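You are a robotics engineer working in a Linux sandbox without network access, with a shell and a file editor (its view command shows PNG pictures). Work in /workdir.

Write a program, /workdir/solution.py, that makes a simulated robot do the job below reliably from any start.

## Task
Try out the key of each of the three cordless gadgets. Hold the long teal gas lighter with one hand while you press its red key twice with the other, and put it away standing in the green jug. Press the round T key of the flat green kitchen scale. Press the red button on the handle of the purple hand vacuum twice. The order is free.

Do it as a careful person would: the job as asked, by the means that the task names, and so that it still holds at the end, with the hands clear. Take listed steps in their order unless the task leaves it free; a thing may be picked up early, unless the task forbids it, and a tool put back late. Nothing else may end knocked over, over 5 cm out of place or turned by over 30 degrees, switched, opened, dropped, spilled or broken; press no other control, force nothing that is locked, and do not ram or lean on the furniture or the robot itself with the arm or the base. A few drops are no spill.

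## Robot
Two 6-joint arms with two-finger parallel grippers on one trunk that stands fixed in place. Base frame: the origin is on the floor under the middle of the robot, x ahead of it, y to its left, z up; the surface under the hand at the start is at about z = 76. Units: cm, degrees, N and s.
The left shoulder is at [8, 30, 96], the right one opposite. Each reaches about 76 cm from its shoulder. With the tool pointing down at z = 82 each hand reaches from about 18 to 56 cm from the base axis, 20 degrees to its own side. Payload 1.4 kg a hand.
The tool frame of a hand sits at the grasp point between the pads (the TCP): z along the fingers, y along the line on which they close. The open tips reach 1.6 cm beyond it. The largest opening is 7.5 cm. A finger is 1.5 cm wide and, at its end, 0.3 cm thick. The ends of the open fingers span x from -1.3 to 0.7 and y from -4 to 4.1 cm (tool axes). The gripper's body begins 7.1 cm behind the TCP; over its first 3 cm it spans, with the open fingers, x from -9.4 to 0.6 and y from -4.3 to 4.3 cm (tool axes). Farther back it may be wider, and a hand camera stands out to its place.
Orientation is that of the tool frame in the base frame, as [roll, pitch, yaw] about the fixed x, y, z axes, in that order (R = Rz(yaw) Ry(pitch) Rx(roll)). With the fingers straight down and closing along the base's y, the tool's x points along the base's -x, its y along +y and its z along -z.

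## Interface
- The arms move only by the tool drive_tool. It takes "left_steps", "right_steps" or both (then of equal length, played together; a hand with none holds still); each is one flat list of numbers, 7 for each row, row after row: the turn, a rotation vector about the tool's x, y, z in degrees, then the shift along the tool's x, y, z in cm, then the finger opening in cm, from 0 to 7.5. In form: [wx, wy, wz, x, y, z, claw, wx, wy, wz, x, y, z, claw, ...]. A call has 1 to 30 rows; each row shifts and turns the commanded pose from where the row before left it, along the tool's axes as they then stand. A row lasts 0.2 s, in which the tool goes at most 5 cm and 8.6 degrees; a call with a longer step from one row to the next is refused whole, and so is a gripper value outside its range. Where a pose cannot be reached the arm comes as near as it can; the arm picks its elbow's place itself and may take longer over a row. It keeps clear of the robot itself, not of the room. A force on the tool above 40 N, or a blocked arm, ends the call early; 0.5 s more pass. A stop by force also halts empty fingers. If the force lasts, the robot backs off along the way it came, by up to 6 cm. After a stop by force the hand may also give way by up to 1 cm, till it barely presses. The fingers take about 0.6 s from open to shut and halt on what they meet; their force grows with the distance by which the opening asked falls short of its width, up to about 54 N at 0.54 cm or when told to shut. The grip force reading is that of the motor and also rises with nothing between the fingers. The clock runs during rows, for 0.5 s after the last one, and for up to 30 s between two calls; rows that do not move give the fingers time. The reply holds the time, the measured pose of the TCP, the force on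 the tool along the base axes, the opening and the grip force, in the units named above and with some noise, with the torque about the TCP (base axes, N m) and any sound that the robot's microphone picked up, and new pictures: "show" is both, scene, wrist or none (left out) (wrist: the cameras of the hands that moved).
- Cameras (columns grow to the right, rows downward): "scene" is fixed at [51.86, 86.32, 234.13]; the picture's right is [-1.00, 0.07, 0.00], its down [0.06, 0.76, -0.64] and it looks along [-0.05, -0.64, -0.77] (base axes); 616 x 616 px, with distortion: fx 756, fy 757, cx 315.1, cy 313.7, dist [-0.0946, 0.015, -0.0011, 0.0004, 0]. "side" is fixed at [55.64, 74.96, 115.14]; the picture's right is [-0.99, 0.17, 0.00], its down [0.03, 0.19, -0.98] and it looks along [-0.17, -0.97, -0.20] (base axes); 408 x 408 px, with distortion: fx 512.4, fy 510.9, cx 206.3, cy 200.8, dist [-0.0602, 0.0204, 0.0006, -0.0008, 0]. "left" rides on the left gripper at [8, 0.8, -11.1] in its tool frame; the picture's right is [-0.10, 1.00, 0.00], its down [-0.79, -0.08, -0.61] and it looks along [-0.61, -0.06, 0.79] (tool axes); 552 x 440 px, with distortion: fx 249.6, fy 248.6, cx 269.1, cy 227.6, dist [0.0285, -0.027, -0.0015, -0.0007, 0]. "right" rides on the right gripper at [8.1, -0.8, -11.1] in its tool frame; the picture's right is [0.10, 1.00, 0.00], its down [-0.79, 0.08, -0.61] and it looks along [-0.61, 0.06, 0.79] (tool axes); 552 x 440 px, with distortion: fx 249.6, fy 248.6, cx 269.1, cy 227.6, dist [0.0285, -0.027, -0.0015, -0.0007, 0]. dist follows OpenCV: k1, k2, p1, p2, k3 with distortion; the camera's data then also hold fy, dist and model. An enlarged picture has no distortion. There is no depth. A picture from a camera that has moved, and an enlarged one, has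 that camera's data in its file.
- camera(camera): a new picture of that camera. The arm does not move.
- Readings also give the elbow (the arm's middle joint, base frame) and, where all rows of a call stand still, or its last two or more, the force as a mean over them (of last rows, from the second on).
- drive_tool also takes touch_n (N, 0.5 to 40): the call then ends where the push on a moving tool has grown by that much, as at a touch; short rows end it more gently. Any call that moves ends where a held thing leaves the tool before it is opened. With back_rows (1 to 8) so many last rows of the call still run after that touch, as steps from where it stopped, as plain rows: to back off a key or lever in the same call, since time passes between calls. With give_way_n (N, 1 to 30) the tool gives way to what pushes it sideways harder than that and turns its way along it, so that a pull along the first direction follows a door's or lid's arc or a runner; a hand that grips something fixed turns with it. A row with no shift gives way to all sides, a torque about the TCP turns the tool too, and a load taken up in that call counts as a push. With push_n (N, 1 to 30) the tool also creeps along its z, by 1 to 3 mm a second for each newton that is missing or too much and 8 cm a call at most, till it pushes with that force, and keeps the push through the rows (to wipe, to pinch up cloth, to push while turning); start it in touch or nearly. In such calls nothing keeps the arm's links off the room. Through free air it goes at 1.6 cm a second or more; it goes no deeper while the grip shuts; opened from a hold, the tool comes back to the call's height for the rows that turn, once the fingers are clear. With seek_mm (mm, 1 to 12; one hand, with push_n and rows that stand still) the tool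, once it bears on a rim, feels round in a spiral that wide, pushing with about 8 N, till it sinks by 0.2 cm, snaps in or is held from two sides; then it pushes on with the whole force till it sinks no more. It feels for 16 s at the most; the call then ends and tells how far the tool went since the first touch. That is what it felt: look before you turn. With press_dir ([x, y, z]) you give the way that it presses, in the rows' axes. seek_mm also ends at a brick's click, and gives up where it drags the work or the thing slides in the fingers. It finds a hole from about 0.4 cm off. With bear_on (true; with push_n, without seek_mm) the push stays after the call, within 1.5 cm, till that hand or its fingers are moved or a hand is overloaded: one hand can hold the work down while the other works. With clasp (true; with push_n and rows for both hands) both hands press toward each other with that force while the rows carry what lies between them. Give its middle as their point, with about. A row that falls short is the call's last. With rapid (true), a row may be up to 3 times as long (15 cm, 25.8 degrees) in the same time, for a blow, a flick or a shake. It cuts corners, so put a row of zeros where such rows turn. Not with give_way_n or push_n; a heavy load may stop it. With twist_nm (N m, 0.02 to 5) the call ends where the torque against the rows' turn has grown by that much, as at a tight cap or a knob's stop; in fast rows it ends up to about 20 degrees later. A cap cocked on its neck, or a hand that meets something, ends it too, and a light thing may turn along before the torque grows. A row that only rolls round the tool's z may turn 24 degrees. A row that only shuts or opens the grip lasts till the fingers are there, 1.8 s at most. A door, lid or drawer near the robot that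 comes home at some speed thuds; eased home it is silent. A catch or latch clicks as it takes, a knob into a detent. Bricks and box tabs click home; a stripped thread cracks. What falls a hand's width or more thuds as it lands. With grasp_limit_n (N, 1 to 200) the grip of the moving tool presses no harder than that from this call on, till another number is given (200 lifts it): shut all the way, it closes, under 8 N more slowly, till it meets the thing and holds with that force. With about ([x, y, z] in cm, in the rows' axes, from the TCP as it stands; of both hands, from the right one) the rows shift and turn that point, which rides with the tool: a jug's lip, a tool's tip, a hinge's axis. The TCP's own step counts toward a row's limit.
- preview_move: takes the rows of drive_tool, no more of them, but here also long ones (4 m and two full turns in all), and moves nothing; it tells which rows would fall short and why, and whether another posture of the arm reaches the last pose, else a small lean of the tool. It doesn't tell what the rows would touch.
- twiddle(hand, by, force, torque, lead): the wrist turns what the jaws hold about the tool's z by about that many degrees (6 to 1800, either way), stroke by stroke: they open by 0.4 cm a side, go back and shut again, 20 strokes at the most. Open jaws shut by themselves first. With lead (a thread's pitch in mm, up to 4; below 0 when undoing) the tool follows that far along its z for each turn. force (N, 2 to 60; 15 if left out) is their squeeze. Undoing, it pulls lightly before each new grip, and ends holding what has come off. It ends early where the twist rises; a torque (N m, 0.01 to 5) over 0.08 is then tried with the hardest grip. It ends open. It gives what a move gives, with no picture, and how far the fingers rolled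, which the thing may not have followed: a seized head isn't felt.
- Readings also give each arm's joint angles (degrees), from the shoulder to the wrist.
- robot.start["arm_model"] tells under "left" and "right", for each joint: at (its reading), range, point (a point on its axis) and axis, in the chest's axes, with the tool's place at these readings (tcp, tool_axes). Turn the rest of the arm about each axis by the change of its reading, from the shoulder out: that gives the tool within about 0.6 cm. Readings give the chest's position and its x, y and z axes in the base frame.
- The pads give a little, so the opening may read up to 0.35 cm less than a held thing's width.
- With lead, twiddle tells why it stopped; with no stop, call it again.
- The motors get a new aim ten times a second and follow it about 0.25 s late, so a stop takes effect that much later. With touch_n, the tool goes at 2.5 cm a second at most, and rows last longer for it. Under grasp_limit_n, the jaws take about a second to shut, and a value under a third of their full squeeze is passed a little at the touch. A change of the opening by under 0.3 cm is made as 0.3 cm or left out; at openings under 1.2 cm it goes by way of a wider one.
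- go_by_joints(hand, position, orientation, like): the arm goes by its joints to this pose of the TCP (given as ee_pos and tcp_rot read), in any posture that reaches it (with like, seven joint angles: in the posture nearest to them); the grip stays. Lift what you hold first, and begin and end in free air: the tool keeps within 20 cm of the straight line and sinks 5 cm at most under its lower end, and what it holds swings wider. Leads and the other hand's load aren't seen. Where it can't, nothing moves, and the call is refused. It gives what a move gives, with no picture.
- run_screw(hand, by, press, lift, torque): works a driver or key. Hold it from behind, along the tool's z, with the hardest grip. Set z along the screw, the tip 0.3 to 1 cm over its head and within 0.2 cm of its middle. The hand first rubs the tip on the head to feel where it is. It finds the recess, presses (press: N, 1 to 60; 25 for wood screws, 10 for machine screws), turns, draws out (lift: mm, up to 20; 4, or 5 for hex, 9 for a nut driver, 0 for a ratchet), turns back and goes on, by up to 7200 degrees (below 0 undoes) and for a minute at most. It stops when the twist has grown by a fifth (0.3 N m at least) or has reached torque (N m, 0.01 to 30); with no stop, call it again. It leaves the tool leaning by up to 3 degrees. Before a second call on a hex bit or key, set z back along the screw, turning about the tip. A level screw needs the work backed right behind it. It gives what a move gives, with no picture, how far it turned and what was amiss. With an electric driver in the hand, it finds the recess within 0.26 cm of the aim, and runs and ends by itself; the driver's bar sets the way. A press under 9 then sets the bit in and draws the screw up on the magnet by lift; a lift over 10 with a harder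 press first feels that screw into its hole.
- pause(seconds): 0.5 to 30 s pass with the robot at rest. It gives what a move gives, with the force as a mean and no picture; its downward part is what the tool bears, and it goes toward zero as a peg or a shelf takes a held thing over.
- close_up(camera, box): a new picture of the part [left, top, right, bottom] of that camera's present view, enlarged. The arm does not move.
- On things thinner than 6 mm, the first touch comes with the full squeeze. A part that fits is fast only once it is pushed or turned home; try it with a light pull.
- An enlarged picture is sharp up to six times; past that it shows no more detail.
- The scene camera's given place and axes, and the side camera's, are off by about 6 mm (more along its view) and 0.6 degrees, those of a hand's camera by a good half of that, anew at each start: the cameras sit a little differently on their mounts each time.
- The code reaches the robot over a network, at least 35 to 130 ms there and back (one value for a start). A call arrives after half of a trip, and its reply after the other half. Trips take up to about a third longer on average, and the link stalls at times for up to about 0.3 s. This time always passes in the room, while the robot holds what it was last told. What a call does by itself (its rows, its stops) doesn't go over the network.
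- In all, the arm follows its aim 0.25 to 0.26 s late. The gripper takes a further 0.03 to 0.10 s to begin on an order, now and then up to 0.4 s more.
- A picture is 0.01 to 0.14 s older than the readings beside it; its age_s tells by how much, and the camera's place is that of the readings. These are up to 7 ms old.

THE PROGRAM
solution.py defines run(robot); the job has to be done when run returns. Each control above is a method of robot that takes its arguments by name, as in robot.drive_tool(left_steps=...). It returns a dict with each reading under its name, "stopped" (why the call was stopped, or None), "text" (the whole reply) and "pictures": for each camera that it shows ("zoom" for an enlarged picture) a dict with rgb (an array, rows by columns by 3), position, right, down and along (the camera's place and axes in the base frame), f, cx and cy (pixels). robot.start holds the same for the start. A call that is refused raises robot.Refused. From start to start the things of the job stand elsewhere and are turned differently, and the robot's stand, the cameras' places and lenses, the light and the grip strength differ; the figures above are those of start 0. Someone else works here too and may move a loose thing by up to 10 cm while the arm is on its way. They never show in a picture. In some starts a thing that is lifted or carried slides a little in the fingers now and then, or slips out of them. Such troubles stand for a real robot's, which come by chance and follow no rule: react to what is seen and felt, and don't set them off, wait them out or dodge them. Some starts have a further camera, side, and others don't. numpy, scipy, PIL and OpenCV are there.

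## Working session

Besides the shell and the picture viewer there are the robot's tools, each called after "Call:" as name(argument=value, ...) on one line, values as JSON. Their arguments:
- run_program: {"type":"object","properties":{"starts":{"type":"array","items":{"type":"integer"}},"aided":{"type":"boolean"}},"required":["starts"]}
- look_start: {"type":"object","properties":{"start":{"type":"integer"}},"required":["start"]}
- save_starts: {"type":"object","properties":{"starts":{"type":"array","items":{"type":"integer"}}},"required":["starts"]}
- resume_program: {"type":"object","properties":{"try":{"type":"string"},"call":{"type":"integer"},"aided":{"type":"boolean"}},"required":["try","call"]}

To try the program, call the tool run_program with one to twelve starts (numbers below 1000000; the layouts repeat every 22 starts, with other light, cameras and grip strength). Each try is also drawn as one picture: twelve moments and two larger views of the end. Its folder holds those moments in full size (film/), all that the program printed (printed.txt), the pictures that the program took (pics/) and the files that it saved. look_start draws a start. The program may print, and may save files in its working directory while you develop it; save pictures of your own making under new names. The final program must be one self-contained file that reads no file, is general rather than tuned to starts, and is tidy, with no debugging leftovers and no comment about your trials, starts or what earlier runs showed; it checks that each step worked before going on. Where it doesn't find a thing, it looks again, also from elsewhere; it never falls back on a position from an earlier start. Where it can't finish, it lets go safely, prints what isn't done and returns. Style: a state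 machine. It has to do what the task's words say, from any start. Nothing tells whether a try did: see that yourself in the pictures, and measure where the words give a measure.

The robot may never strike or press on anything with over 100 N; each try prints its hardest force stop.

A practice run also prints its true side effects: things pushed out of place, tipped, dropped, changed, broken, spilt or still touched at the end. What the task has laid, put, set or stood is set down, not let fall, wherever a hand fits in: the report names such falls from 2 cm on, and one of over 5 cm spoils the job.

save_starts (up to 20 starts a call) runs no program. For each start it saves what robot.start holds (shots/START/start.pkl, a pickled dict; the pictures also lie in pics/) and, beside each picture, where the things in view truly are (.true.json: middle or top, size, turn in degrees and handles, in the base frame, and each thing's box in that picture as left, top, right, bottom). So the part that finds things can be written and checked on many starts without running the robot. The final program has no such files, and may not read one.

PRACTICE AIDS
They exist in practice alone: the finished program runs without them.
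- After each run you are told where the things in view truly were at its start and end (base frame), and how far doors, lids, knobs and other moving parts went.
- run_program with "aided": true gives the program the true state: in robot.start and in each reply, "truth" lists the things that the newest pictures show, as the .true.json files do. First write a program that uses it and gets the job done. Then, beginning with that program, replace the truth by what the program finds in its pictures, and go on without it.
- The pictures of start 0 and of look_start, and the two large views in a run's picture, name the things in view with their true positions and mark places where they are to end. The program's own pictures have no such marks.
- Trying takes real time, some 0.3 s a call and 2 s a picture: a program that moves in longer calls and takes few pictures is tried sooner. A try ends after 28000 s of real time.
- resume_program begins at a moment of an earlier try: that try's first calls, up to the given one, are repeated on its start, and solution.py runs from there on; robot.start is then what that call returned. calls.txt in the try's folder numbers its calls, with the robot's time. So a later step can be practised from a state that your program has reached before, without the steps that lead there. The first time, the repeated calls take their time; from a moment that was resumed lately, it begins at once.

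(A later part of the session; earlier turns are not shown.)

```bash
cd /workdir; mkdir -p dev; cat > dev/summ.py <<'E'
import json,pickle,glob,numpy as np
for i in range(40):
    s=pickle.load(open(f'shots/{i}/start.pkl','rb'))
    T={}
    for f in glob.glob(f'shots/{i}/pics/*.true.json'):
        for t in json.load(open(f))['things']: T.setdefault(t['name'],t)
    print('==',i,list(s['pictures']),s['left_ee_pos'],s['right_ee_pos'],'scene',s['pictures']['scene']['position'],s['pictures']['scene']['rgb'].shape, s['pictures']['scene']['f'])
    for n in ['gas lighter','lighter trigger','jug','kitchen scale','kitchen scale tare button','hand vacuum','hand vacuum power button']:
        t=T.get(n)
        print('   ',n,t and {k:t[k] for k in t if k in('centre','size','yaw','foot_top_z','handles','axis')})
    if i<22: print('    others',[ (n,t['centre']) for n,t in T.items() if 'size' in t and n not in('gas lighter','jug','kitchen scale','hand vacuum')])
E
python3 dev/summ.py | head -230
```

```text
== 0 ['scene', 'right', 'left', 'side'] [39.69, 29.71, 88.47] [39.72, -29.96, 88.33] scene [ 51.86  86.32 234.13] (616, 616, 3) 756.0
    gas lighter {'centre': [51.7, -24.2, 77.5], 'size': [24.0, 2.4, 3.0], 'yaw': 107.0, 'foot_top_z': [76.0, 79.0]}
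    lighter trigger {'centre': [52.9, -28.0, 79.4], 'axis': [0.0, 0.0, -1.0]}
    jug {'centre': [62.3, -54.8, 84.0], 'size': [15.3, 10.5, 16.0], 'yaw': 72.0, 'foot_top_z': [76.0, 92.0]}
    kitchen scale {'centre': [54.0, 5.3, 76.6], 'size': [12.2, 15.8, 1.3], 'yaw': -95.0, 'foot_top_z': [76.0, 77.3]}
    kitchen scale tare button {'centre': [47.5, 1.9, 77.4], 'handles': [[47.5, 1.9, 77.5]], 'axis': [0.0, 0.0, -1.0]}
    hand vacuum {'centre': [67.0, -17.6, 83.6], 'size': [38.1, 10.4, 15.4], 'yaw': -95.0, 'foot_top_z': [75.6, 91.6], 'handles': [[65.9, -29.9, 89.8]]}
    hand vacuum power button {'centre': [66.3, -25.6, 91.2], 'handles': [[66.3, -25.6, 91.4]], 'axis': [0.0, -0.02, -1.0]}
    others [('coffee machine', [65.7, 37.7, 87.6]), ('water tank', [75.7, 36.7, 86.7]), ('coffee machine plug', [81.0, 22.7, 86.0])]
== 1 ['scene', 'right', 'left', 'side'] [30.44, 30.21, 88.79] [39.71, -30.29, 88.43] scene [-41.81 -67.11 189.76] (616, 616, 3) 651.1
    gas lighter {'centre': [45.7, -30.5, 77.5], 'size': [24.0, 2.4, 3.0], 'yaw': 74.0, 'foot_top_z': [76.0, 79.0]}
    lighter trigger {'centre': [44.6, -34.4, 79.4], 'axis': [0.0, 0.0, -1.0]}
    jug {'centre': [52.7, -59.2, 84.0], 'size': [15.3, 10.5, 16.0], 'yaw': 87.0, 'foot_top_z': [76.0, 92.0]}
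    kitchen scale {'centre': [49.0, 0.5, 76.6], 'size': [12.2, 15.8, 1.3], 'yaw': -95.0, 'foot_top_z': [76.0, 77.3]}
    kitchen scale tare button {'centre': [42.5, -2.9, 77.4], 'handles': [[42.5, -2.9, 77.5]], 'axis': [0.0, 0.0, -1.0]}
    hand vacuum {'centre': [62.0, -22.4, 83.6], 'size': [38.1, 10.4, 15.4], 'yaw': -95.0, 'foot_top_z': [75.6, 91.6], 'handles': [[60.9, -34.7, 89.8]]}
    hand vacuum power button {'centre': [61.3, -30.4, 91.2], 'handles': [[61.3, -30.4, 91.4]], 'axis': [0.0, -0.02, -1.0]}
    others [('coffee machine', [60.7, 32.7, 87.6]), ('cup', [47.9, -52.1, 58.5]), ('water tank', [70.7, 31.7, 86.7])]
== 2 ['scene', 'right', 'left', 'side'] [30.66, 30.23, 88.52] [39.78, -30.06, 88.45] scene [ 59.42 116.51 203.64] (616, 616, 3) 756.0
    gas lighter {'centre': [50.6, -23.0, 77.5], 'size': [24.0, 2.4, 3.0], 'yaw': 92.0, 'foot_top_z': [76.0, 79.0]}
    lighter trigger {'centre': [50.8, -27.0, 79.4], 'axis': [0.0, 0.0, -1.0]}
    jug {'centre': [47.2, -54.0, 84.0], 'size': [15.3, 10.5, 16.0], 'yaw': 47.0, 'foot_top_z': [76.0, 92.0]}
    kitchen scale {'centre': [49.0, 4.1, 76.6], 'size': [12.2, 15.8, 1.3], 'yaw': -95.0, 'foot_top_z': [76.0, 77.3]}
    kitchen scale tare button {'centre': [42.5, 0.7, 77.4], 'handles': [[42.5, 0.7, 77.5]], 'axis': [0.0, 0.0, -1.0]}
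    hand vacuum {'centre': [62.0, -18.8, 83.6], 'size': [38.1, 10.4, 15.4], 'yaw': -95.0, 'foot_top_z': [75.6, 91.6], 'handles': [[60.9, -31.1, 89.8]]}
    hand vacuum power button {'centre': [61.3, -26.8, 91.2], 'handles': [[61.3, -26.8, 91.4]], 'axis': [0.0, -0.02, -1.0]}
    others [('coffee machine', [60.7, 37.7, 87.6]), ('water tank', [70.7, 36.7, 86.7])]
== 3 ['scene', 'right', 'left', 'side'] [39.68, 30.2, 88.62] [19.99, -62.31, 88.24] scene [ 33.99  41.6  179.79] (616, 616, 3) 629.3
    gas lighter {'centre': [53.3, -30.5, 77.5], 'size': [24.0, 2.4, 3.0], 'yaw': -71.0, 'foot_top_z': [76.0, 79.0]}
    lighter trigger {'centre': [52.0, -26.7, 79.4], 'axis': [0.0, 0.0, -1.0]}
    jug {'centre': [49.7, -52.3, 84.0], 'size': [15.3, 10.5, 16.0], 'yaw': 4.0, 'foot_top_z': [76.0, 92.0]}
    kitchen scale {'centre': [54.0, 2.3, 76.6], 'size': [12.2, 15.8, 1.3], 'yaw': -95.0, 'foot_top_z': [76.0, 77.3]}
    kitchen scale tare button {'centre': [47.5, -1.1, 77.4], 'handles': [[47.5, -1.1, 77.5]], 'axis': [0.0, 0.0, -1.0]}
    hand vacuum None
    hand vacuum power button {'centre': [66.3, -28.6, 91.2], 'handles': [[66.3, -28.6, 91.4]], 'axis': [0.0, -0.02, -1.0]}
    others [('coffee machine', [65.7, 37.7, 87.6]), ('water tank', [75.7, 36.7, 86.7]), ('coffee machine plug', [81.0, 22.7, 86.0]), ('pea can', [22.2, -89.5, 123.4])]
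== 4 ['scene', 'right', 'left', 'side'] [30.58, 29.96, 88.51] [39.74, -30.08, 88.48] scene [ 64.84  38.64 170.53] (616, 616, 3) 628.0
    gas lighter {'centre': [48.3, -22.1, 77.5], 'size': [24.0, 2.4, 3.0], 'yaw': 86.0, 'foot_top_z': [76.0, 79.0]}
    lighter trigger {'centre': [48.0, -26.1, 79.4], 'axis': [0.0, 0.0, -1.0]}
    jug {'centre': [51.6, -46.2, 84.0], 'size': [15.3, 10.5, 16.0], 'yaw': 17.0, 'foot_top_z': [76.0, 92.0]}
    kitchen scale {'centre': [49.0, 8.6, 76.6], 'size': [12.2, 15.8, 1.3], 'yaw': -95.0, 'foot_top_z': [76.0, 77.3]}
    kitchen scale tare button {'centre': [42.5, 5.2, 77.4], 'handles': [[42.5, 5.2, 77.5]], 'axis': [0.0, 0.0, -1.0]}
    hand vacuum {'centre': [62.0, -14.3, 83.6], 'size': [38.1, 10.4, 15.4], 'yaw': -95.0, 'foot_top_z': [75.6, 91.6], 'handles': [[60.9, -26.6, 89.8]]}
    hand vacuum power button {'centre': [61.3, -22.3, 91.2], 'handles': [[61.3, -22.3, 91.4]], 'axis': [0.0, -0.02, -1.0]}
    others [('coffee machine', [60.7, 37.7, 87.6]), ('water tank', [70.7, 36.7, 86.7])]
== 5 ['scene', 'right', 'left', 'side'] [39.73, 30.17, 88.6] [19.06, -62.63, 88.2] scene [ 10.71 -63.25 179.72] (616, 616, 3) 573.6
    gas lighter {'centre': [51.7, -31.9, 77.5], 'size': [24.0, 2.4, 3.0], 'yaw': -69.0, 'foot_top_z': [76.0, 79.0]}
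    lighter trigger {'centre': [50.2, -28.2, 79.4], 'axis': [0.0, 0.0, -1.0]}
    jug {'centre': [49.0, -55.8, 84.0], 'size': [15.3, 10.5, 16.0], 'yaw': 60.0, 'foot_top_z': [76.0, 92.0]}
    kitchen scale {'centre': [54.0, 1.2, 76.6], 'size': [12.2, 15.8, 1.3], 'yaw': -95.0, 'foot_top_z': [76.0, 77.3]}
    kitchen scale tare button {'centre': [47.5, -2.2, 77.4], 'handles': [[47.5, -2.2, 77.5]], 'axis': [0.0, 0.0, -1.0]}
    hand vacuum None
    hand vacuum power button {'centre': [66.3, -29.7, 91.2], 'handles': [[66.3, -29.7, 91.4]], 'axis': [0.0, -0.02, -1.0]}
    others [('coffee machine', [65.7, 32.7, 87.6]), ('water tank', [75.7, 31.7, 86.7]), ('coffee machine plug', [81.0, 17.7, 86.0])]
== 6 ['scene', 'right', 'left', 'side'] [39.83, 29.75, 88.55] [39.62, -30.08, 88.44] scene [ 61.81  54.48 159.38] (616, 616, 3) 657.0
    gas lighter {'centre': [51.6, -22.0, 77.5], 'size': [24.0, 2.4, 3.0], 'yaw': 111.0, 'foot_top_z': [76.0, 79.0]}
    lighter trigger {'centre': [53.1, -25.7, 79.4], 'axis': [0.0, 0.0, -1.0]}
    jug {'centre': [60.1, -56.0, 84.0], 'size': [15.3, 10.5, 16.0], 'yaw': 21.0, 'foot_top_z': [76.0, 92.0]}
    kitchen scale {'centre': [54.0, 3.5, 76.6], 'size': [12.2, 15.8, 1.3], 'yaw': -95.0, 'foot_top_z': [76.0, 77.3]}
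    kitchen scale tare button {'centre': [47.5, 0.1, 77.4], 'handles': [[47.5, 0.1, 77.5]], 'axis': [0.0, 0.0, -1.0]}
    hand vacuum {'centre': [67.0, -19.4, 83.6], 'size': [38.1, 10.4, 15.4], 'yaw': -95.0, 'foot_top_z': [75.6, 91.6], 'handles': [[65.9, -31.7, 89.8]]}
    hand vacuum power button {'centre': [66.3, -27.4, 91.2], 'handles': [[66.3, -27.4, 91.4]], 'axis': [0.0, -0.02, -1.0]}
    others [('coffee machine', [65.7, 37.7, 87.6]), ('water tank', [75.7, 36.7, 86.7]), ('cup', [52.9, -47.1, 58.5]), ('coffee machine plug', [81.0, 22.7, 86.0])]
== 7 ['scene', 'right', 'left', 'side'] [39.7, 29.74, 88.55] [39.57, -29.94, 88.46] scene [ 64.71  52.13 161.34] (616, 616, 3) 632.6
    gas lighter {'centre': [47.9, -25.1, 77.5], 'size': [24.0, 2.4, 3.0], 'yaw': 102.0, 'foot_top_z': [76.0, 79.0]}
    lighter trigger {'centre': [48.8, -29.0, 79.4], 'axis': [0.0, 0.0, -1.0]}
    jug {'centre': [61.4, -53.2, 84.0], 'size': [15.3, 10.5, 16.0], 'yaw': -156.0, 'foot_top_z': [76.0, 92.0]}
    kitchen scale {'centre': [54.0, 7.0, 76.6], 'size': [12.2, 15.8, 1.3], 'yaw': -95.0, 'foot_top_z': [76.0, 77.3]}
    kitchen scale tare button {'centre': [47.5, 3.6, 77.4], 'handles': [[47.5, 3.6, 77.5]], 'axis': [0.0, 0.0, -1.0]}
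    hand vacuum {'centre': [67.0, -15.9, 83.6], 'size': [38.1, 10.4, 15.4], 'yaw': -95.0, 'foot_top_z': [75.6, 91.6], 'handles': [[65.9, -28.2, 89.8]]}
    hand vacuum power button {'centre': [66.3, -23.9, 91.2], 'handles': [[66.3, -23.9, 91.4]], 'axis': [0.0, -0.02, -1.0]}
    others [('coffee machine', [65.7, 37.7, 87.6]), ('cup', [52.9, -47.1, 58.5]), ('water tank', [75.7, 36.7, 86.7]), ('coffee machine plug', [81.0, 22.7, 86.0])]
== 8 ['scene', 'right', 'left', 'side'] [39.75, 29.84, 88.59] [39.96, -30.07, 88.51] scene [ 46.82  54.23 160.42] (616, 616, 3) 629.4
    gas lighter {'centre': [48.2, -18.0, 77.5], 'size': [24.0, 2.4, 3.0], 'yaw': 100.0, 'foot_top_z': [76.0, 79.0]}
    lighter trigger {'centre': [48.9, -21.9, 79.4], 'axis': [0.0, 0.0, -1.0]}
    jug {'centre': [61.3, -43.3, 84.0], 'size': [15.3, 10.5, 16.0], 'yaw': 18.0, 'foot_top_z': [76.0, 92.0]}
    kitchen scale {'centre': [54.0, 8.4, 76.6], 'size': [12.2, 15.8, 1.3], 'yaw': -95.0, 'foot_top_z': [76.0, 77.3]}
    kitchen scale tare button {'centre': [47.5, 5.0, 77.4], 'handles': [[47.5, 5.0, 77.5]], 'axis': [0.0, 0.0, -1.0]}
    hand vacuum {'centre': [67.0, -14.5, 83.6], 'size': [38.1, 10.4, 15.4], 'yaw': -95.0, 'foot_top_z': [75.6, 91.6], 'handles': [[65.9, -26.8, 89.8]]}
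    hand vacuum power button {'centre': [66.3, -22.5, 91.2], 'handles': [[66.3, -22.5, 91.4]], 'axis': [0.0, -0.02, -1.0]}
    others [('coffee machine', [65.7, 37.7, 87.6]), ('water tank', [75.7, 36.7, 86.7]), ('coffee machine plug', [81.0, 22.7, 86.0])]
== 9 ['scene', 'right', 'left', 'side'] [39.72, 30.02, 88.57] [39.7, -30.29, 88.46] scene [ 60.07  54.64 158.94] (616, 616, 3) 630.7
    gas lighter {'centre': [50.6, -23.5, 77.5], 'size': [24.0, 2.4, 3.0], 'yaw': -103.0, 'foot_top_z': [76.0, 79.0]}
    lighter trigger {'centre': [51.5, -19.6, 79.4], 'axis': [0.0, 0.0, -1.0]}
    jug {'centre': [55.9, -52.0, 84.0], 'size': [15.3, 10.5, 16.0], 'yaw': -31.0, 'foot_top_z': [76.0, 92.0]}
    kitchen scale {'centre': [54.0, 7.2, 76.6], 'size': [12.2, 15.8, 1.3], 'yaw': -95.0, 'foot_top_z': [76.0, 77.3]}
    kitchen scale tare button {'centre': [47.5, 3.8, 77.4], 'handles': [[47.5, 3.8, 77.5]], 'axis': [0.0, 0.0, -1.0]}
    hand vacuum {'centre': [67.0, -15.7, 83.6], 'size': [38.1, 10.4, 15.4], 'yaw': -95.0, 'foot_top_z': [75.6, 91.6], 'handles': [[65.9, -28.0, 89.8]]}
    hand vacuum power button {'centre': [66.3, -23.7, 91.2], 'handles': [[66.3, -23.7, 91.4]], 'axis': [0.0, -0.02, -1.0]}
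    others [('coffee machine', [65.7, 37.7, 87.6]), ('water tank', [75.7, 36.7, 86.7]), ('coffee machine plug', [81.0, 22.7, 86.0])]
== 10 ['scene', 'right', 'left', 'side'] [39.78, 29.9, 88.53] [39.74, -30.3, 88.44] scene [ 63.16  44.53 167.78] (616, 616, 3) 614.5
    gas lighter {'centre': [53.1, -17.6, 77.5], 'size': [24.0, 2.4, 3.0], 'yaw': -77.0, 'foot_top_z': [76.0, 79.0]}
    lighter trigger {'centre': [52.2, -13.7, 79.4], 'axis': [0.0, 0.0, -1.0]}
    jug {'centre': [51.7, -48.9, 84.0], 'size': [15.3, 10.5, 16.0], 'yaw': -56.0, 'foot_top_z': [76.0, 92.0]}
    kitchen scale {'centre': [54.0, 8.9, 76.6], 'size': [12.2, 15.8, 1.3], 'yaw': -95.0, 'foot_top_z': [76.0, 77.3]}
    kitchen scale tare button {'centre': [47.5, 5.5, 77.4], 'handles': [[47.5, 5.5, 77.5]], 'axis': [0.0, 0.0, -1.0]}
    hand vacuum {'centre': [67.0, -14.0, 83.6], 'size': [38.1, 10.4, 15.4], 'yaw': -95.0, 'foot_top_z': [75.6, 91.6], 'handles': [[65.9, -26.3, 89.8]]}
    hand vacuum power button {'centre': [66.3, -22.0, 91.2], 'handles': [[66.3, -22.0, 91.4]], 'axis': [0.0, -0.02, -1.0]}
    others [('coffee machine', [65.7, 37.7, 87.6]), ('water tank', [75.7, 36.7, 86.7]), ('coffee machine plug', [81.0, 22.7, 86.0])]
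== 11 ['scene', 'right', 'left', 'side'] [39.71, 29.94, 88.57] [39.68, -30.17, 88.47] scene [ 57.4   70.46 193.72] (616, 616, 3) 756.0
    gas lighter {'centre': [52.8, -23.4, 77.5], 'size': [24.0, 2.4, 3.0], 'yaw': 91.0, 'foot_top_z': [76.0, 79.0]}
    lighter trigger {'centre': [52.9, -27.4, 79.4], 'axis': [0.0, 0.0, -1.0]}
    jug {'centre': [55.3, -51.0, 84.0], 'size': [15.3, 10.5, 16.0], 'yaw': 64.0, 'foot_top_z': [76.0, 92.0]}
    kitchen scale {'centre': [54.0, 5.8, 76.6], 'size': [12.2, 15.8, 1.3], 'yaw': -95.0, 'foot_top_z': [76.0, 77.3]}
    kitchen scale tare button {'centre': [47.5, 2.4, 77.4], 'handles': [[47.5, 2.4, 77.5]], 'axis': [0.0, 0.0, -1.0]}
    hand vacuum {'centre': [67.0, -17.1, 83.6], 'size': [38.1, 10.4, 15.4], 'yaw': -95.0, 'foot_top_z': [75.6, 91.6], 'handles': [[65.9, -29.4, 89.8]]}
    hand vacuum power button {'centre': [66.3, -25.1, 91.2], 'handles': [[66.3, -25.1, 91.4]], 'axis': [0.0, -0.02, -1.0]}
    others [('coffee machine', [65.7, 37.7, 87.6]), ('water tank', [75.7, 36.7, 86.7]), ('coffee machine plug', [81.0, 22.7, 86.0])]
== 12 ['scene', 'right', 'left', 'side'] [39.76, 29.98, 88.56] [39.71, -30.29, 88.42] scene [ 71.87  61.46 198.88] (616, 616, 3) 756.0
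    gas lighter {'centre': [49.7, -20.5, 77.5], 'size': [24.0, 2.4, 3.0], 'yaw': -76.0, 'foot_top_z': [76.0, 79.0]}
    lighter trigger {'centre': [48.7, -16.6, 79.4], 'axis': [0.0, 0.0, -1.0]}
    jug {'centre': [49.5, -52.9, 84.0], 'size': [15.3, 10.5, 16.0], 'yaw': 57.0, 'foot_top_z': [76.0, 92.0]}
    kitchen scale {'centre': [54.0, 9.4, 76.6], 'size': [12.2, 15.8, 1.3], 'yaw': -95.0, 'foot_top_z': [76.0, 77.3]}
    kitchen scale tare button {'centre': [47.5, 6.0, 77.4], 'handles': [[47.5, 6.0, 77.5]], 'axis': [0.0, 0.0, -1.0]}
    hand vacuum {'centre': [67.0, -13.5, 83.6], 'size': [38.1, 10.4, 15.4], 'yaw': -95.0, 'foot_top_z': [75.6, 91.6], 'handles': [[65.9, -25.8, 89.8]]}
    hand vacuum power button {'centre': [66.3, -21.5, 91.2], 'handles': [[66.3, -21.5, 91.4]], 'axis': [0.0, -0.02, -1.0]}
    others [('coffee machine', [65.7, 37.7, 87.6]), ('water tank', [75.7, 36.7, 86.7]), ('coffee machine plug', [81.0, 22.7, 86.0])]
== 13 ['scene', 'right', 'left', 'side'] [39.79, 30.08, 88.57] [39.77, -30.29, 88.45] scene [ 50.41  51.14 163.87] (616, 616, 3) 636.8
    gas lighter {'centre': [51.4, -21.1, 77.5], 'size': [24.0, 2.4, 3.0], 'yaw': 84.0, 'foot_top_z': [76.0, 79.0]}
    lighter trigger {'centre': [51.0, -25.1, 79.4], 'axis': [0.0, 0.0, -1.0]}
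    jug {'centre': [52.0, -49.0, 84.0], 'size': [15.3, 10.5, 16.0], 'yaw': -22.0, 'foot_top_z': [76.0, 92.0]}
    kitchen scale {'centre': [54.0, 4.3, 76.6], 'size': [12.2, 15.8, 1.3], 'yaw': -95.0, 'foot_top_z': [76.0, 77.3]}
    kitchen scale tare button {'centre': [47.5, 0.9, 77.4], 'handles': [[47.5, 0.9, 77.5]], 'axis': [0.0, 0.0, -1.0]}
    hand vacuum {'centre': [67.0, -18.6, 83.6], 'size': [38.1, 10.4, 15.4], 'yaw': -95.0, 'foot_top_z': [75.6, 91.6], 'handles': [[65.9, -30.9, 89.8]]}
    hand vacuum power button {'centre': [66.3, -26.6, 91.2], 'handles': [[66.3, -26.6, 91.4]], 'axis': [0.0, -0.02, -1.0]}
    others [('coffee machine', [65.7, 37.7, 87.6]), ('cup', [52.9, -47.1, 58.5]), ('water tank', [75.7, 36.7, 86.7]), ('coffee machine plug', [81.0, 22.7, 86.0])]
== 14 ['scene', 'right', 'left', 'side'] [39.74, 30.01, 88.63] [39.77, -29.84, 88.48] scene [ 47.01  52.59 163.07] (616, 616, 3) 627.5
    gas lighter {'centre': [51.1, -26.6, 77.5], 'size': [24.0, 2.4, 3.0], 'yaw': -124.0, 'foot_top_z': [76.0, 79.0]}
    lighter trigger {'centre': [53.4, -23.3, 79.4], 'axis': [0.0, 0.0, -1.0]}
    jug {'centre': [49.0, -53.1, 84.0], 'size': [15.3, 10.5, 16.0], 'yaw': 69.0, 'foot_top_z': [76.0, 92.0]}
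    kitchen scale {'centre': [54.0, 5.1, 76.6], 'size': [12.2, 15.8, 1.3], 'yaw': -95.0, 'foot_top_z': [76.0, 77.3]}
    kitchen scale tare button {'centre': [47.5, 1.7, 77.4], 'handles': [[47.5, 1.7, 77.5]], 'axis': [0.0, 0.0, -1.0]}
    hand vacuum {'centre': [67.0, -17.8, 83.6], 'size': [38.1, 10.4, 15.4], 'yaw': -95.0, 'foot_top_z': [75.6, 91.6], 'handles': [[65.9, -30.1, 89.8]]}
    hand vacuum power button {'centre': [66.3, -25.8, 91.2], 'handles': [[66.3, -25.8, 91.4]], 'axis': [0.0, -0.02, -1.0]}
    others [('coffee machine', [65.7, 32.7, 87.6]), ('water tank', [75.7, 31.7, 86.7]), ('coffee machine plug', [81.0, 17.7, 86.0])]
== 15 ['scene', 'right', 'left', 'side'] [39.96, 30.07, 88.47] [39.56, -30.26, 88.45] scene [ 69.26  56.84 152.95] (616, 616, 3) 695.8
    gas lighter {'centre': [49.9, -28.1, 77.5], 'size': [24.0, 2.4, 3.0], 'yaw': 72.0, 'foot_top_z': [76.0, 79.0]}
    lighter trigger {'centre': [48.6, -31.9, 79.4], 'axis': [0.0, 0.0, -1.0]}
    jug {'centre': [56.2, -50.8, 84.0], 'size': [15.3, 10.5, 16.0], 'yaw': -95.0, 'foot_top_z': [76.0, 92.0]}
    kitchen scale {'centre': [54.0, 1.0, 76.6], 'size': [12.2, 15.8, 1.3], 'yaw': -95.0, 'foot_top_z': [76.0, 77.3]}
    kitchen scale tare button {'centre': [47.5, -2.4, 77.4], 'handles': [[47.5, -2.4, 77.5]], 'axis': [0.0, 0.0, -1.0]}
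    hand vacuum {'centre': [67.0, -21.9, 83.6], 'size': [38.1, 10.4, 15.4], 'yaw': -95.0, 'foot_top_z': [75.6, 91.6], 'handles': [[65.9, -34.2, 89.8]]}
    hand vacuum power button {'centre': [66.3, -29.9, 91.2], 'handles': [[66.3, -29.9, 91.4]], 'axis': [0.0, -0.02, -1.0]}
    others [('coffee machine', [65.7, 37.7, 87.6]), ('water tank', [75.7, 36.7, 86.7]), ('cup', [52.9, -47.1, 58.5]), ('coffee machine plug', [81.0, 22.7, 86.0])]
== 16 ['scene', 'right', 'left', 'side'] [30.57, 29.96, 88.5] [39.74, -29.91, 88.48] scene [ 65.66  42.49 169.86] (616, 616, 3) 675.6
    gas lighter {'centre': [50.9, -18.2, 77.5], 'size': [24.0, 2.4, 3.0], 'yaw': 97.0, 'foot_top_z': [76.0, 79.0]}
    lighter trigger {'centre': [51.4, -22.2, 79.4], 'axis': [0.0, 0.0, -1.0]}
    jug {'centre': [53.0, -54.7, 84.0], 'size': [15.3, 10.5, 16.0], 'yaw': 148.0, 'foot_top_z': [76.0, 92.0]}
    kitchen scale {'centre': [49.0, 2.6, 76.6], 'size': [12.2, 15.8, 1.3], 'yaw': -95.0, 'foot_top_z': [76.0, 77.3]}
    kitchen scale tare button {'centre': [42.5, -0.8, 77.4], 'handles': [[42.5, -0.8, 77.5]], 'axis': [0.0, 0.0, -1.0]}
    hand vacuum {'centre': [62.0, -20.3, 83.6], 'size': [38.1, 10.4, 15.4], 'yaw': -95.0, 'foot_top_z': [75.6, 91.6], 'handles': [[60.9, -32.6, 89.8]]}
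    hand vacuum power button {'centre': [61.3, -28.3, 91.2], 'handles': [[61.3, -28.3, 91.4]], 'axis': [0.0, -0.02, -1.0]}
    others [('coffee machine', [60.7, 32.7, 87.6]), ('cup', [47.9, -52.1, 58.5]), ('water tank', [70.7, 31.7, 86.7])]
== 17 ['scene', 'right', 'left', 'side'] [30.66, 30.0, 88.47] [39.9, -30.32, 88.46] scene [ 53.94  57.69 157.84] (616, 616, 3) 639.6
    gas lighter {'centre': [49.0, -18.6, 77.5], 'size': [24.0, 2.4, 3.0], 'yaw': 80.0, 'foot_top_z': [76.0, 79.0]}
    lighter trigger {'centre': [48.3, -22.5, 79.4], 'axis': [0.0, 0.0, -1.0]}
    jug {'centre': [58.1, -52.8, 84.0], 'size': [15.3, 10.5, 16.0], 'yaw': 70.0, 'foot_top_z': [76.0, 92.0]}
    kitchen scale {'centre': [49.0, 7.9, 76.6], 'size': [12.2, 15.8, 1.3], 'yaw': -95.0, 'foot_top_z': [76.0, 77.3]}
    kitchen scale tare button {'centre': [42.5, 4.5, 77.4], 'handles': [[42.5, 4.5, 77.5]], 'axis': [0.0, 0.0, -1.0]}
    hand vacuum {'centre': [62.0, -15.0, 83.6], 'size': [38.1, 10.4, 15.4], 'yaw': -95.0, 'foot_top_z': [75.6, 91.6], 'handles': [[60.9, -27.3, 89.8]]}
    hand vacuum power button {'centre': [61.3, -23.0, 91.2], 'handles': [[61.3, -23.0, 91.4]], 'axis': [0.0, -0.02, -1.0]}
    others [('coffee machine', [60.7, 37.7, 87.6]), ('water tank', [70.7, 36.7, 86.7])]
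== 18 ['scene', 'right', 'left', 'side'] [39.96, 30.26, 88.52] [39.76, -30.3, 88.45] scene [ 46.89  72.9  192.67] (616, 616, 3) 756.0
    gas lighter {'centre': [50.0, -28.1, 77.5], 'size': [24.0, 2.4, 3.0], 'yaw': 124.0, 'foot_top_z': [76.0, 79.0]}
    lighter trigger {'centre': [52.3, -31.4, 79.4], 'axis': [0.0, 0.0, -1.0]}
    jug {'centre': [49.7, -51.5, 84.0], 'size': [15.3, 10.5, 16.0], 'yaw': -109.0, 'foot_top_z': [76.0, 92.0]}
    kitchen scale {'centre': [54.0, 6.0, 76.6], 'size': [12.2, 15.8, 1.3], 'yaw': -95.0, 'foot_top_z': [76.0, 77.3]}
    kitchen scale tare button {'centre': [47.5, 2.6, 77.4], 'handles': [[47.5, 2.6, 77.5]], 'axis': [0.0, 0.0, -1.0]}
    hand vacuum {'centre': [67.0, -16.9, 83.6], 'size': [38.1, 10.4, 15.4], 'yaw': -95.0, 'foot_top_z': [75.6, 91.6], 'handles': [[65.9, -29.2, 89.8]]}
    hand vacuum power button {'centre': [66.3, -24.9, 91.2], 'handles': [[66.3, -24.9, 91.4]], 'axis': [0.0, -0.02, -1.0]}
    others [('coffee machine', [65.7, 37.7, 87.6]), ('water tank', [75.7, 36.7, 86.7]), ('coffee machine plug', [81.0, 22.7, 86.0])]
== 19 ['scene', 'right', 'left', 'side'] [30.25, 29.99, 89.03] [39.79, -29.85, 88.48] scene [ 33.84  55.53 161.  ] (616, 616, 3) 628.4
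    gas lighter {'centre': [47.9, -14.6, 77.5], 'size': [24.0, 2.4, 3.0], 'yaw': 83.0, 'foot_top_z': [76.0, 79.0]}
    lighter trigger {'centre': [47.4, -18.6, 79.4], 'axis': [0.0, 0.0, -1.0]}
    jug {'centre': [57.0, -53.4, 84.0], 'size': [15.3, 10.5, 16.0], 'yaw': 105.0, 'foot_top_z': [76.0, 92.0]}
    kitchen scale {'centre': [49.0, 6.0, 76.6], 'size': [12.2, 15.8, 1.3], 'yaw': -95.0, 'foot_top_z': [76.0, 77.3]}
    kitchen scale tare button {'centre': [42.5, 2.6, 77.4], 'handles': [[42.5, 2.6, 77.5]], 'axis': [0.0, 0.0, -1.0]}
    hand vacuum {'centre': [62.0, -16.9, 83.6], 'size': [38.1, 10.4, 15.4], 'yaw': -95.0, 'foot_top_z': [75.6, 91.6], 'handles': [[60.9, -29.2, 89.8]]}
    hand vacuum power button {'centre': [61.3, -24.9, 91.2], 'handles': [[61.3, -24.9, 91.4]], 'axis': [0.0, -0.02, -1.0]}
    others [('coffee machine', [60.7, 37.7, 87.6]), ('water tank', [70.7, 36.7, 86.7])]
== 20 ['scene', 'right', 'left', 'side'] [39.73, 29.96, 88.55] [39.71, -29.95, 88.46] scene [ 56.87  50.78 165.62] (616, 616, 3) 637.2
    gas lighter {'centre': [55.4, -18.6, 77.5], 'size': [24.0, 2.4, 3.0], 'yaw': 58.0, 'foot_top_z': [76.0, 79.0]}
    lighter trigger {'centre': [53.3, -22.0, 79.4], 'axis': [0.0, 0.0, -1.0]}
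    jug {'centre': [67.3, -50.1, 84.0], 'size': [15.3, 10.5, 16.0], 'yaw': 93.0, 'foot_top_z': [76.0, 92.0]}
    kitchen scale {'centre': [59.0, 6.3, 76.6], 'size': [12.2, 15.8, 1.3], 'yaw': -95.0, 'foot_top_z': [76.0, 77.3]}
    kitchen scale tare button {'centre': [52.5, 2.9, 77.4], 'handles': [[52.5, 2.9, 77.5]], 'axis': [0.0, 0.0, -1.0]}
    hand vacuum {'centre': [72.0, -16.6, 83.6], 'size': [38.1, 10.4, 15.4], 'yaw': -95.0, 'foot_top_z': [75.6, 91.6], 'handles': [[70.9, -28.9, 89.8]]}
    hand vacuum power button {'centre': [71.3, -24.6, 91.2], 'handles': [[71.3, -24.6, 91.4]], 'axis': [0.0, -0.02, -1.0]}
    others [('coffee machine', [70.7, 37.7, 87.6]), ('cup', [57.9, -47.1, 58.5]), ('water tank', [80.7, 36.7, 86.7])]
== 21 ['scene', 'right', 'left', 'side'] [39.8, 29.97, 88.58] [39.37, -30.01, 88.47] scene [ 72.48  56.17 152.15] (616, 616, 3) 649.0
    gas lighter {'centre': [47.7, -23.6, 77.5], 'size': [24.0, 2.4, 3.0], 'yaw': 87.0, 'foot_top_z': [76.0, 79.0]}
    lighter trigger {'centre': [47.5, -27.6, 79.4], 'axis': [0.0, 0.0, -1.0]}
    jug {'centre': [55.5, -54.7, 84.0], 'size': [15.3, 10.5, 16.0], 'yaw': -66.0, 'foot_top_z': [76.0, 92.0]}
    kitchen scale {'centre': [54.0, 6.8, 76.6], 'size': [12.2, 15.8, 1.3], 'yaw': -95.0, 'foot_top_z': [76.0, 77.3]}
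    kitchen scale tare button {'centre': [47.5, 3.4, 77.4], 'handles': [[47.5, 3.4, 77.5]], 'axis': [0.0, 0.0, -1.0]}
    hand vacuum {'centre': [67.0, -16.1, 83.6], 'size': [38.1, 10.4, 15.4], 'yaw': -95.0, 'foot_top_z': [75.6, 91.6], 'handles': [[65.9, -28.4, 89.8]]}
    hand vacuum power button {'centre': [66.3, -24.1, 91.2], 'handles': [[66.3, -24.1, 91.4]], 'axis': [0.0, -0.02, -1.0]}
    others [('coffee machine', [65.7, 37.7, 87.6]), ('water tank', [75.7, 36.7, 86.7]), ('coffee machine plug', [81.0, 22.7, 86.0])]
== 22 ['scene', 'right', 'left', 'side'] [39.67, 30.24, 88.49] [39.78, -30.32, 88.36] scene [ 57.63  60.92 152.68] (616, 616, 3) 652.1
    gas lighter {'centre': [51.7, -24.2, 77.5], 'size': [24.0, 2.4, 3.0], 'yaw': 107.0, 'foot_top_z': [76.0, 79.0]}
    lighter trigger {'centre': [52.9, -28.0, 79.4], 'axis': [0.0, 0.0, -1.0]}
    jug {'centre': [62.3, -54.8, 84.0], 'size': [15.3, 10.5, 16.0], 'yaw': 72.0, 'foot_top_z': [76.0, 92.0]}
    kitchen scale {'centre': [54.0, 5.3, 76.6], 'size': [12.2, 15.8, 1.3], 'yaw': -95.0, 'foot_top_z': [76.0, 77.3]}
    kitchen scale tare button {'centre': [47.5, 1.9, 77.4], 'handles': [[47.5, 1.9, 77.5]], 'axis': [0.0, 0.0, -1.0]}
    hand vacuum {'centre': [67.0, -17.6, 83.6], 'size': [38.1, 10.4, 15.4], 'yaw': -95.0, 'foot_top_z': [75.6, 91.6], 'handles': [[65.9, -29.9, 89.8]]}
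    hand vacuum power button {'centre': [66.3, -25.6, 91.2], 'handles': [[66.3, -25.6, 91.4]], 'axis': [0.0, -0.02, -1.0]}
== 23 ['scene', 'right', 'left', 'side'] [30.22, 29.93, 88.72] [39.65, -29.78, 88.4] scene [-20.57 -56.04 163.96] (616, 616, 3) 497.3
    gas lighter {'centre': [45.7, -30.5, 77.5], 'size': [24.0, 2.4, 3.0], 'yaw': 74.0, 'foot_top_z': [76.0, 79.0]}
    lighter trigger {'centre': [44.6, -34.4, 79.4], 'axis': [0.0, 0.0, -1.0]}
    jug {'centre': [52.7, -59.2, 84.0], 'size': [15.3, 10.5, 16.0], 'yaw': 87.0, 'foot_top_z': [76.0, 92.0]}
    kitchen scale {'centre': [49.0, 0.5, 76.6], 'size': [12.2, 15.8, 1.3], 'yaw': -95.0, 'foot_top_z': [76.0, 77.3]}
    kitchen scale tare button {'centre': [42.5, -2.9, 77.4], 'handles': [[42.5, -2.9, 77.5]], 'axis': [0.0, 0.0, -1.0]}
    hand vacuum {'centre': [62.0, -22.4, 83.6], 'size': [38.1, 10.4, 15.4], 'yaw': -95.0, 'foot_top_z': [75.6, 91.6], 'handles': [[60.9, -34.7, 89.8]]}
    hand vacuum power button {'centre': [61.3, -30.4, 91.2], 'handles': [[61.3, -30.4, 91.4]], 'axis': [0.0, -0.02, -1.0]}
== 24 ['scene', 'right', 'left', 'side'] [30.7, 29.82, 88.46] [39.79, -30.26, 88.44] scene [ 63.89  45.6  167.24] (616, 616, 3) 662.3
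    gas lighter {'centre': [50.6, -23.0, 77.5], 'size': [24.0, 2.4, 3.0], 'yaw': 92.0, 'foot_top_z': [76.0, 79.0]}
    lighter trigger {'centre': [50.8, -27.0, 79.4], 'axis': [0.0, 0.0, -1.0]}
    jug {'centre': [47.2, -54.0, 84.0], 'size': [15.3, 10.5, 16.0], 'yaw': 47.0, 'foot_top_z': [76.0, 92.0]}
    kitchen scale {'centre': [49.0, 4.1, 76.6], 'size': [12.2, 15.8, 1.3], 'yaw': -95.0, 'foot_top_z': [76.0, 77.3]}
    kitchen scale tare button {'centre': [42.5, 0.7, 77.4], 'handles': [[42.5, 0.7, 77.5]], 'axis': [0.0, 0.0, -1.0]}
    hand vacuum {'centre': [62.0, -18.8, 83.6], 'size': [38.1, 10.4, 15.4], 'yaw': -95.0, 'foot_top_z': [75.6, 91.6], 'handles': [[60.9, -31.1, 89.8]]}
    hand vacuum power button {'centre': [61.3, -26.8, 91.2], 'handles': [[61.3, -26.8, 91.4]], 'axis': [0.0, -0.02, -1.0]}
== 25 ['scene', 'right', 'left', 'side'] [39.68, 30.21, 88.61] [20.01, -62.3, 88.25] scene [  2.72 -62.71 177.07] (616, 616, 3) 565.6
    gas lighter {'centre': [53.3, -30.5, 77.5], 'size': [24.0, 2.4, 3.0], 'yaw': -71.0, 'foot_top_z': [76.0, 79.0]}
    lighter trigger {'centre': [52.0, -26.7, 79.4], 'axis': [0.0, 0.0, -1.0]}
    jug {'centre': [49.7, -52.3, 84.0], 'size': [15.3, 10.5, 16.0], 'yaw': 4.0, 'foot_top_z': [76.0, 92.0]}
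    kitchen scale {'centre': [54.0, 2.3, 76.6], 'size': [12.2, 15.8, 1.3], 'yaw': -95.0, 'foot_top_z': [76.0, 77.3]}
    kitchen scale tare button {'centre': [47.5, -1.1, 77.4], 'handles': [[47.5, -1.1, 77.5]], 'axis': [0.0, 0.0, -1.0]}
    hand vacuum None
    hand vacuum power button {'centre': [66.3, -28.6, 91.2], 'handles': [[66.3, -28.6, 91.4]], 'axis': [0.0, -0.02, -1.0]}
```

```bash
cd /workdir; cat > dev/mont.py <<'E'
import sys,cv2,numpy as np
def mont(files,out,cols,size=None,labels=None):
    ims=[cv2.imread(f) if isinstance(f,str) else f for f in files]
    if size is None: size=(ims[0].shape[1],ims[0].shape[0])
    o=[]
    for k,im in enumerate(ims):
        im=cv2.resize(im,size,interpolation=cv2.INTER_AREA if im.shape[1]>size[0] else cv2.INTER_CUBIC)
        if labels: cv2.putText(im,str(labels[k]),(5,20),0,0.6,(0,255,255),2)
        o.append(im)
    while len(o)%cols: o.append(np.zeros_like(o[0]))
    cv2.imwrite(out,np.vstack([np.hstack(o[i:i+cols]) for i in range(0,len(o),cols)]))
if __name__=='__main__':
    mont(sys.argv[3:],sys.argv[1],int(sys.argv[2]),labels=[f.split('/')[-1][:-4] for f in sys.argv[3:]])
E
python3 -c "
import sys; sys.path.insert(0,'dev')
from mont import mont
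mont([f'shots/{i}/pics/000_scene.png' for i in range(0,12)],'dev/m1.png',4,(500,500),list(range(12)))
mont([f'shots/{i}/pics/000_scene.png' for i in range(12,24)],'dev/m2.png',4,(500,500),list(range(12,24)))
"
```

```text
(no output)
```

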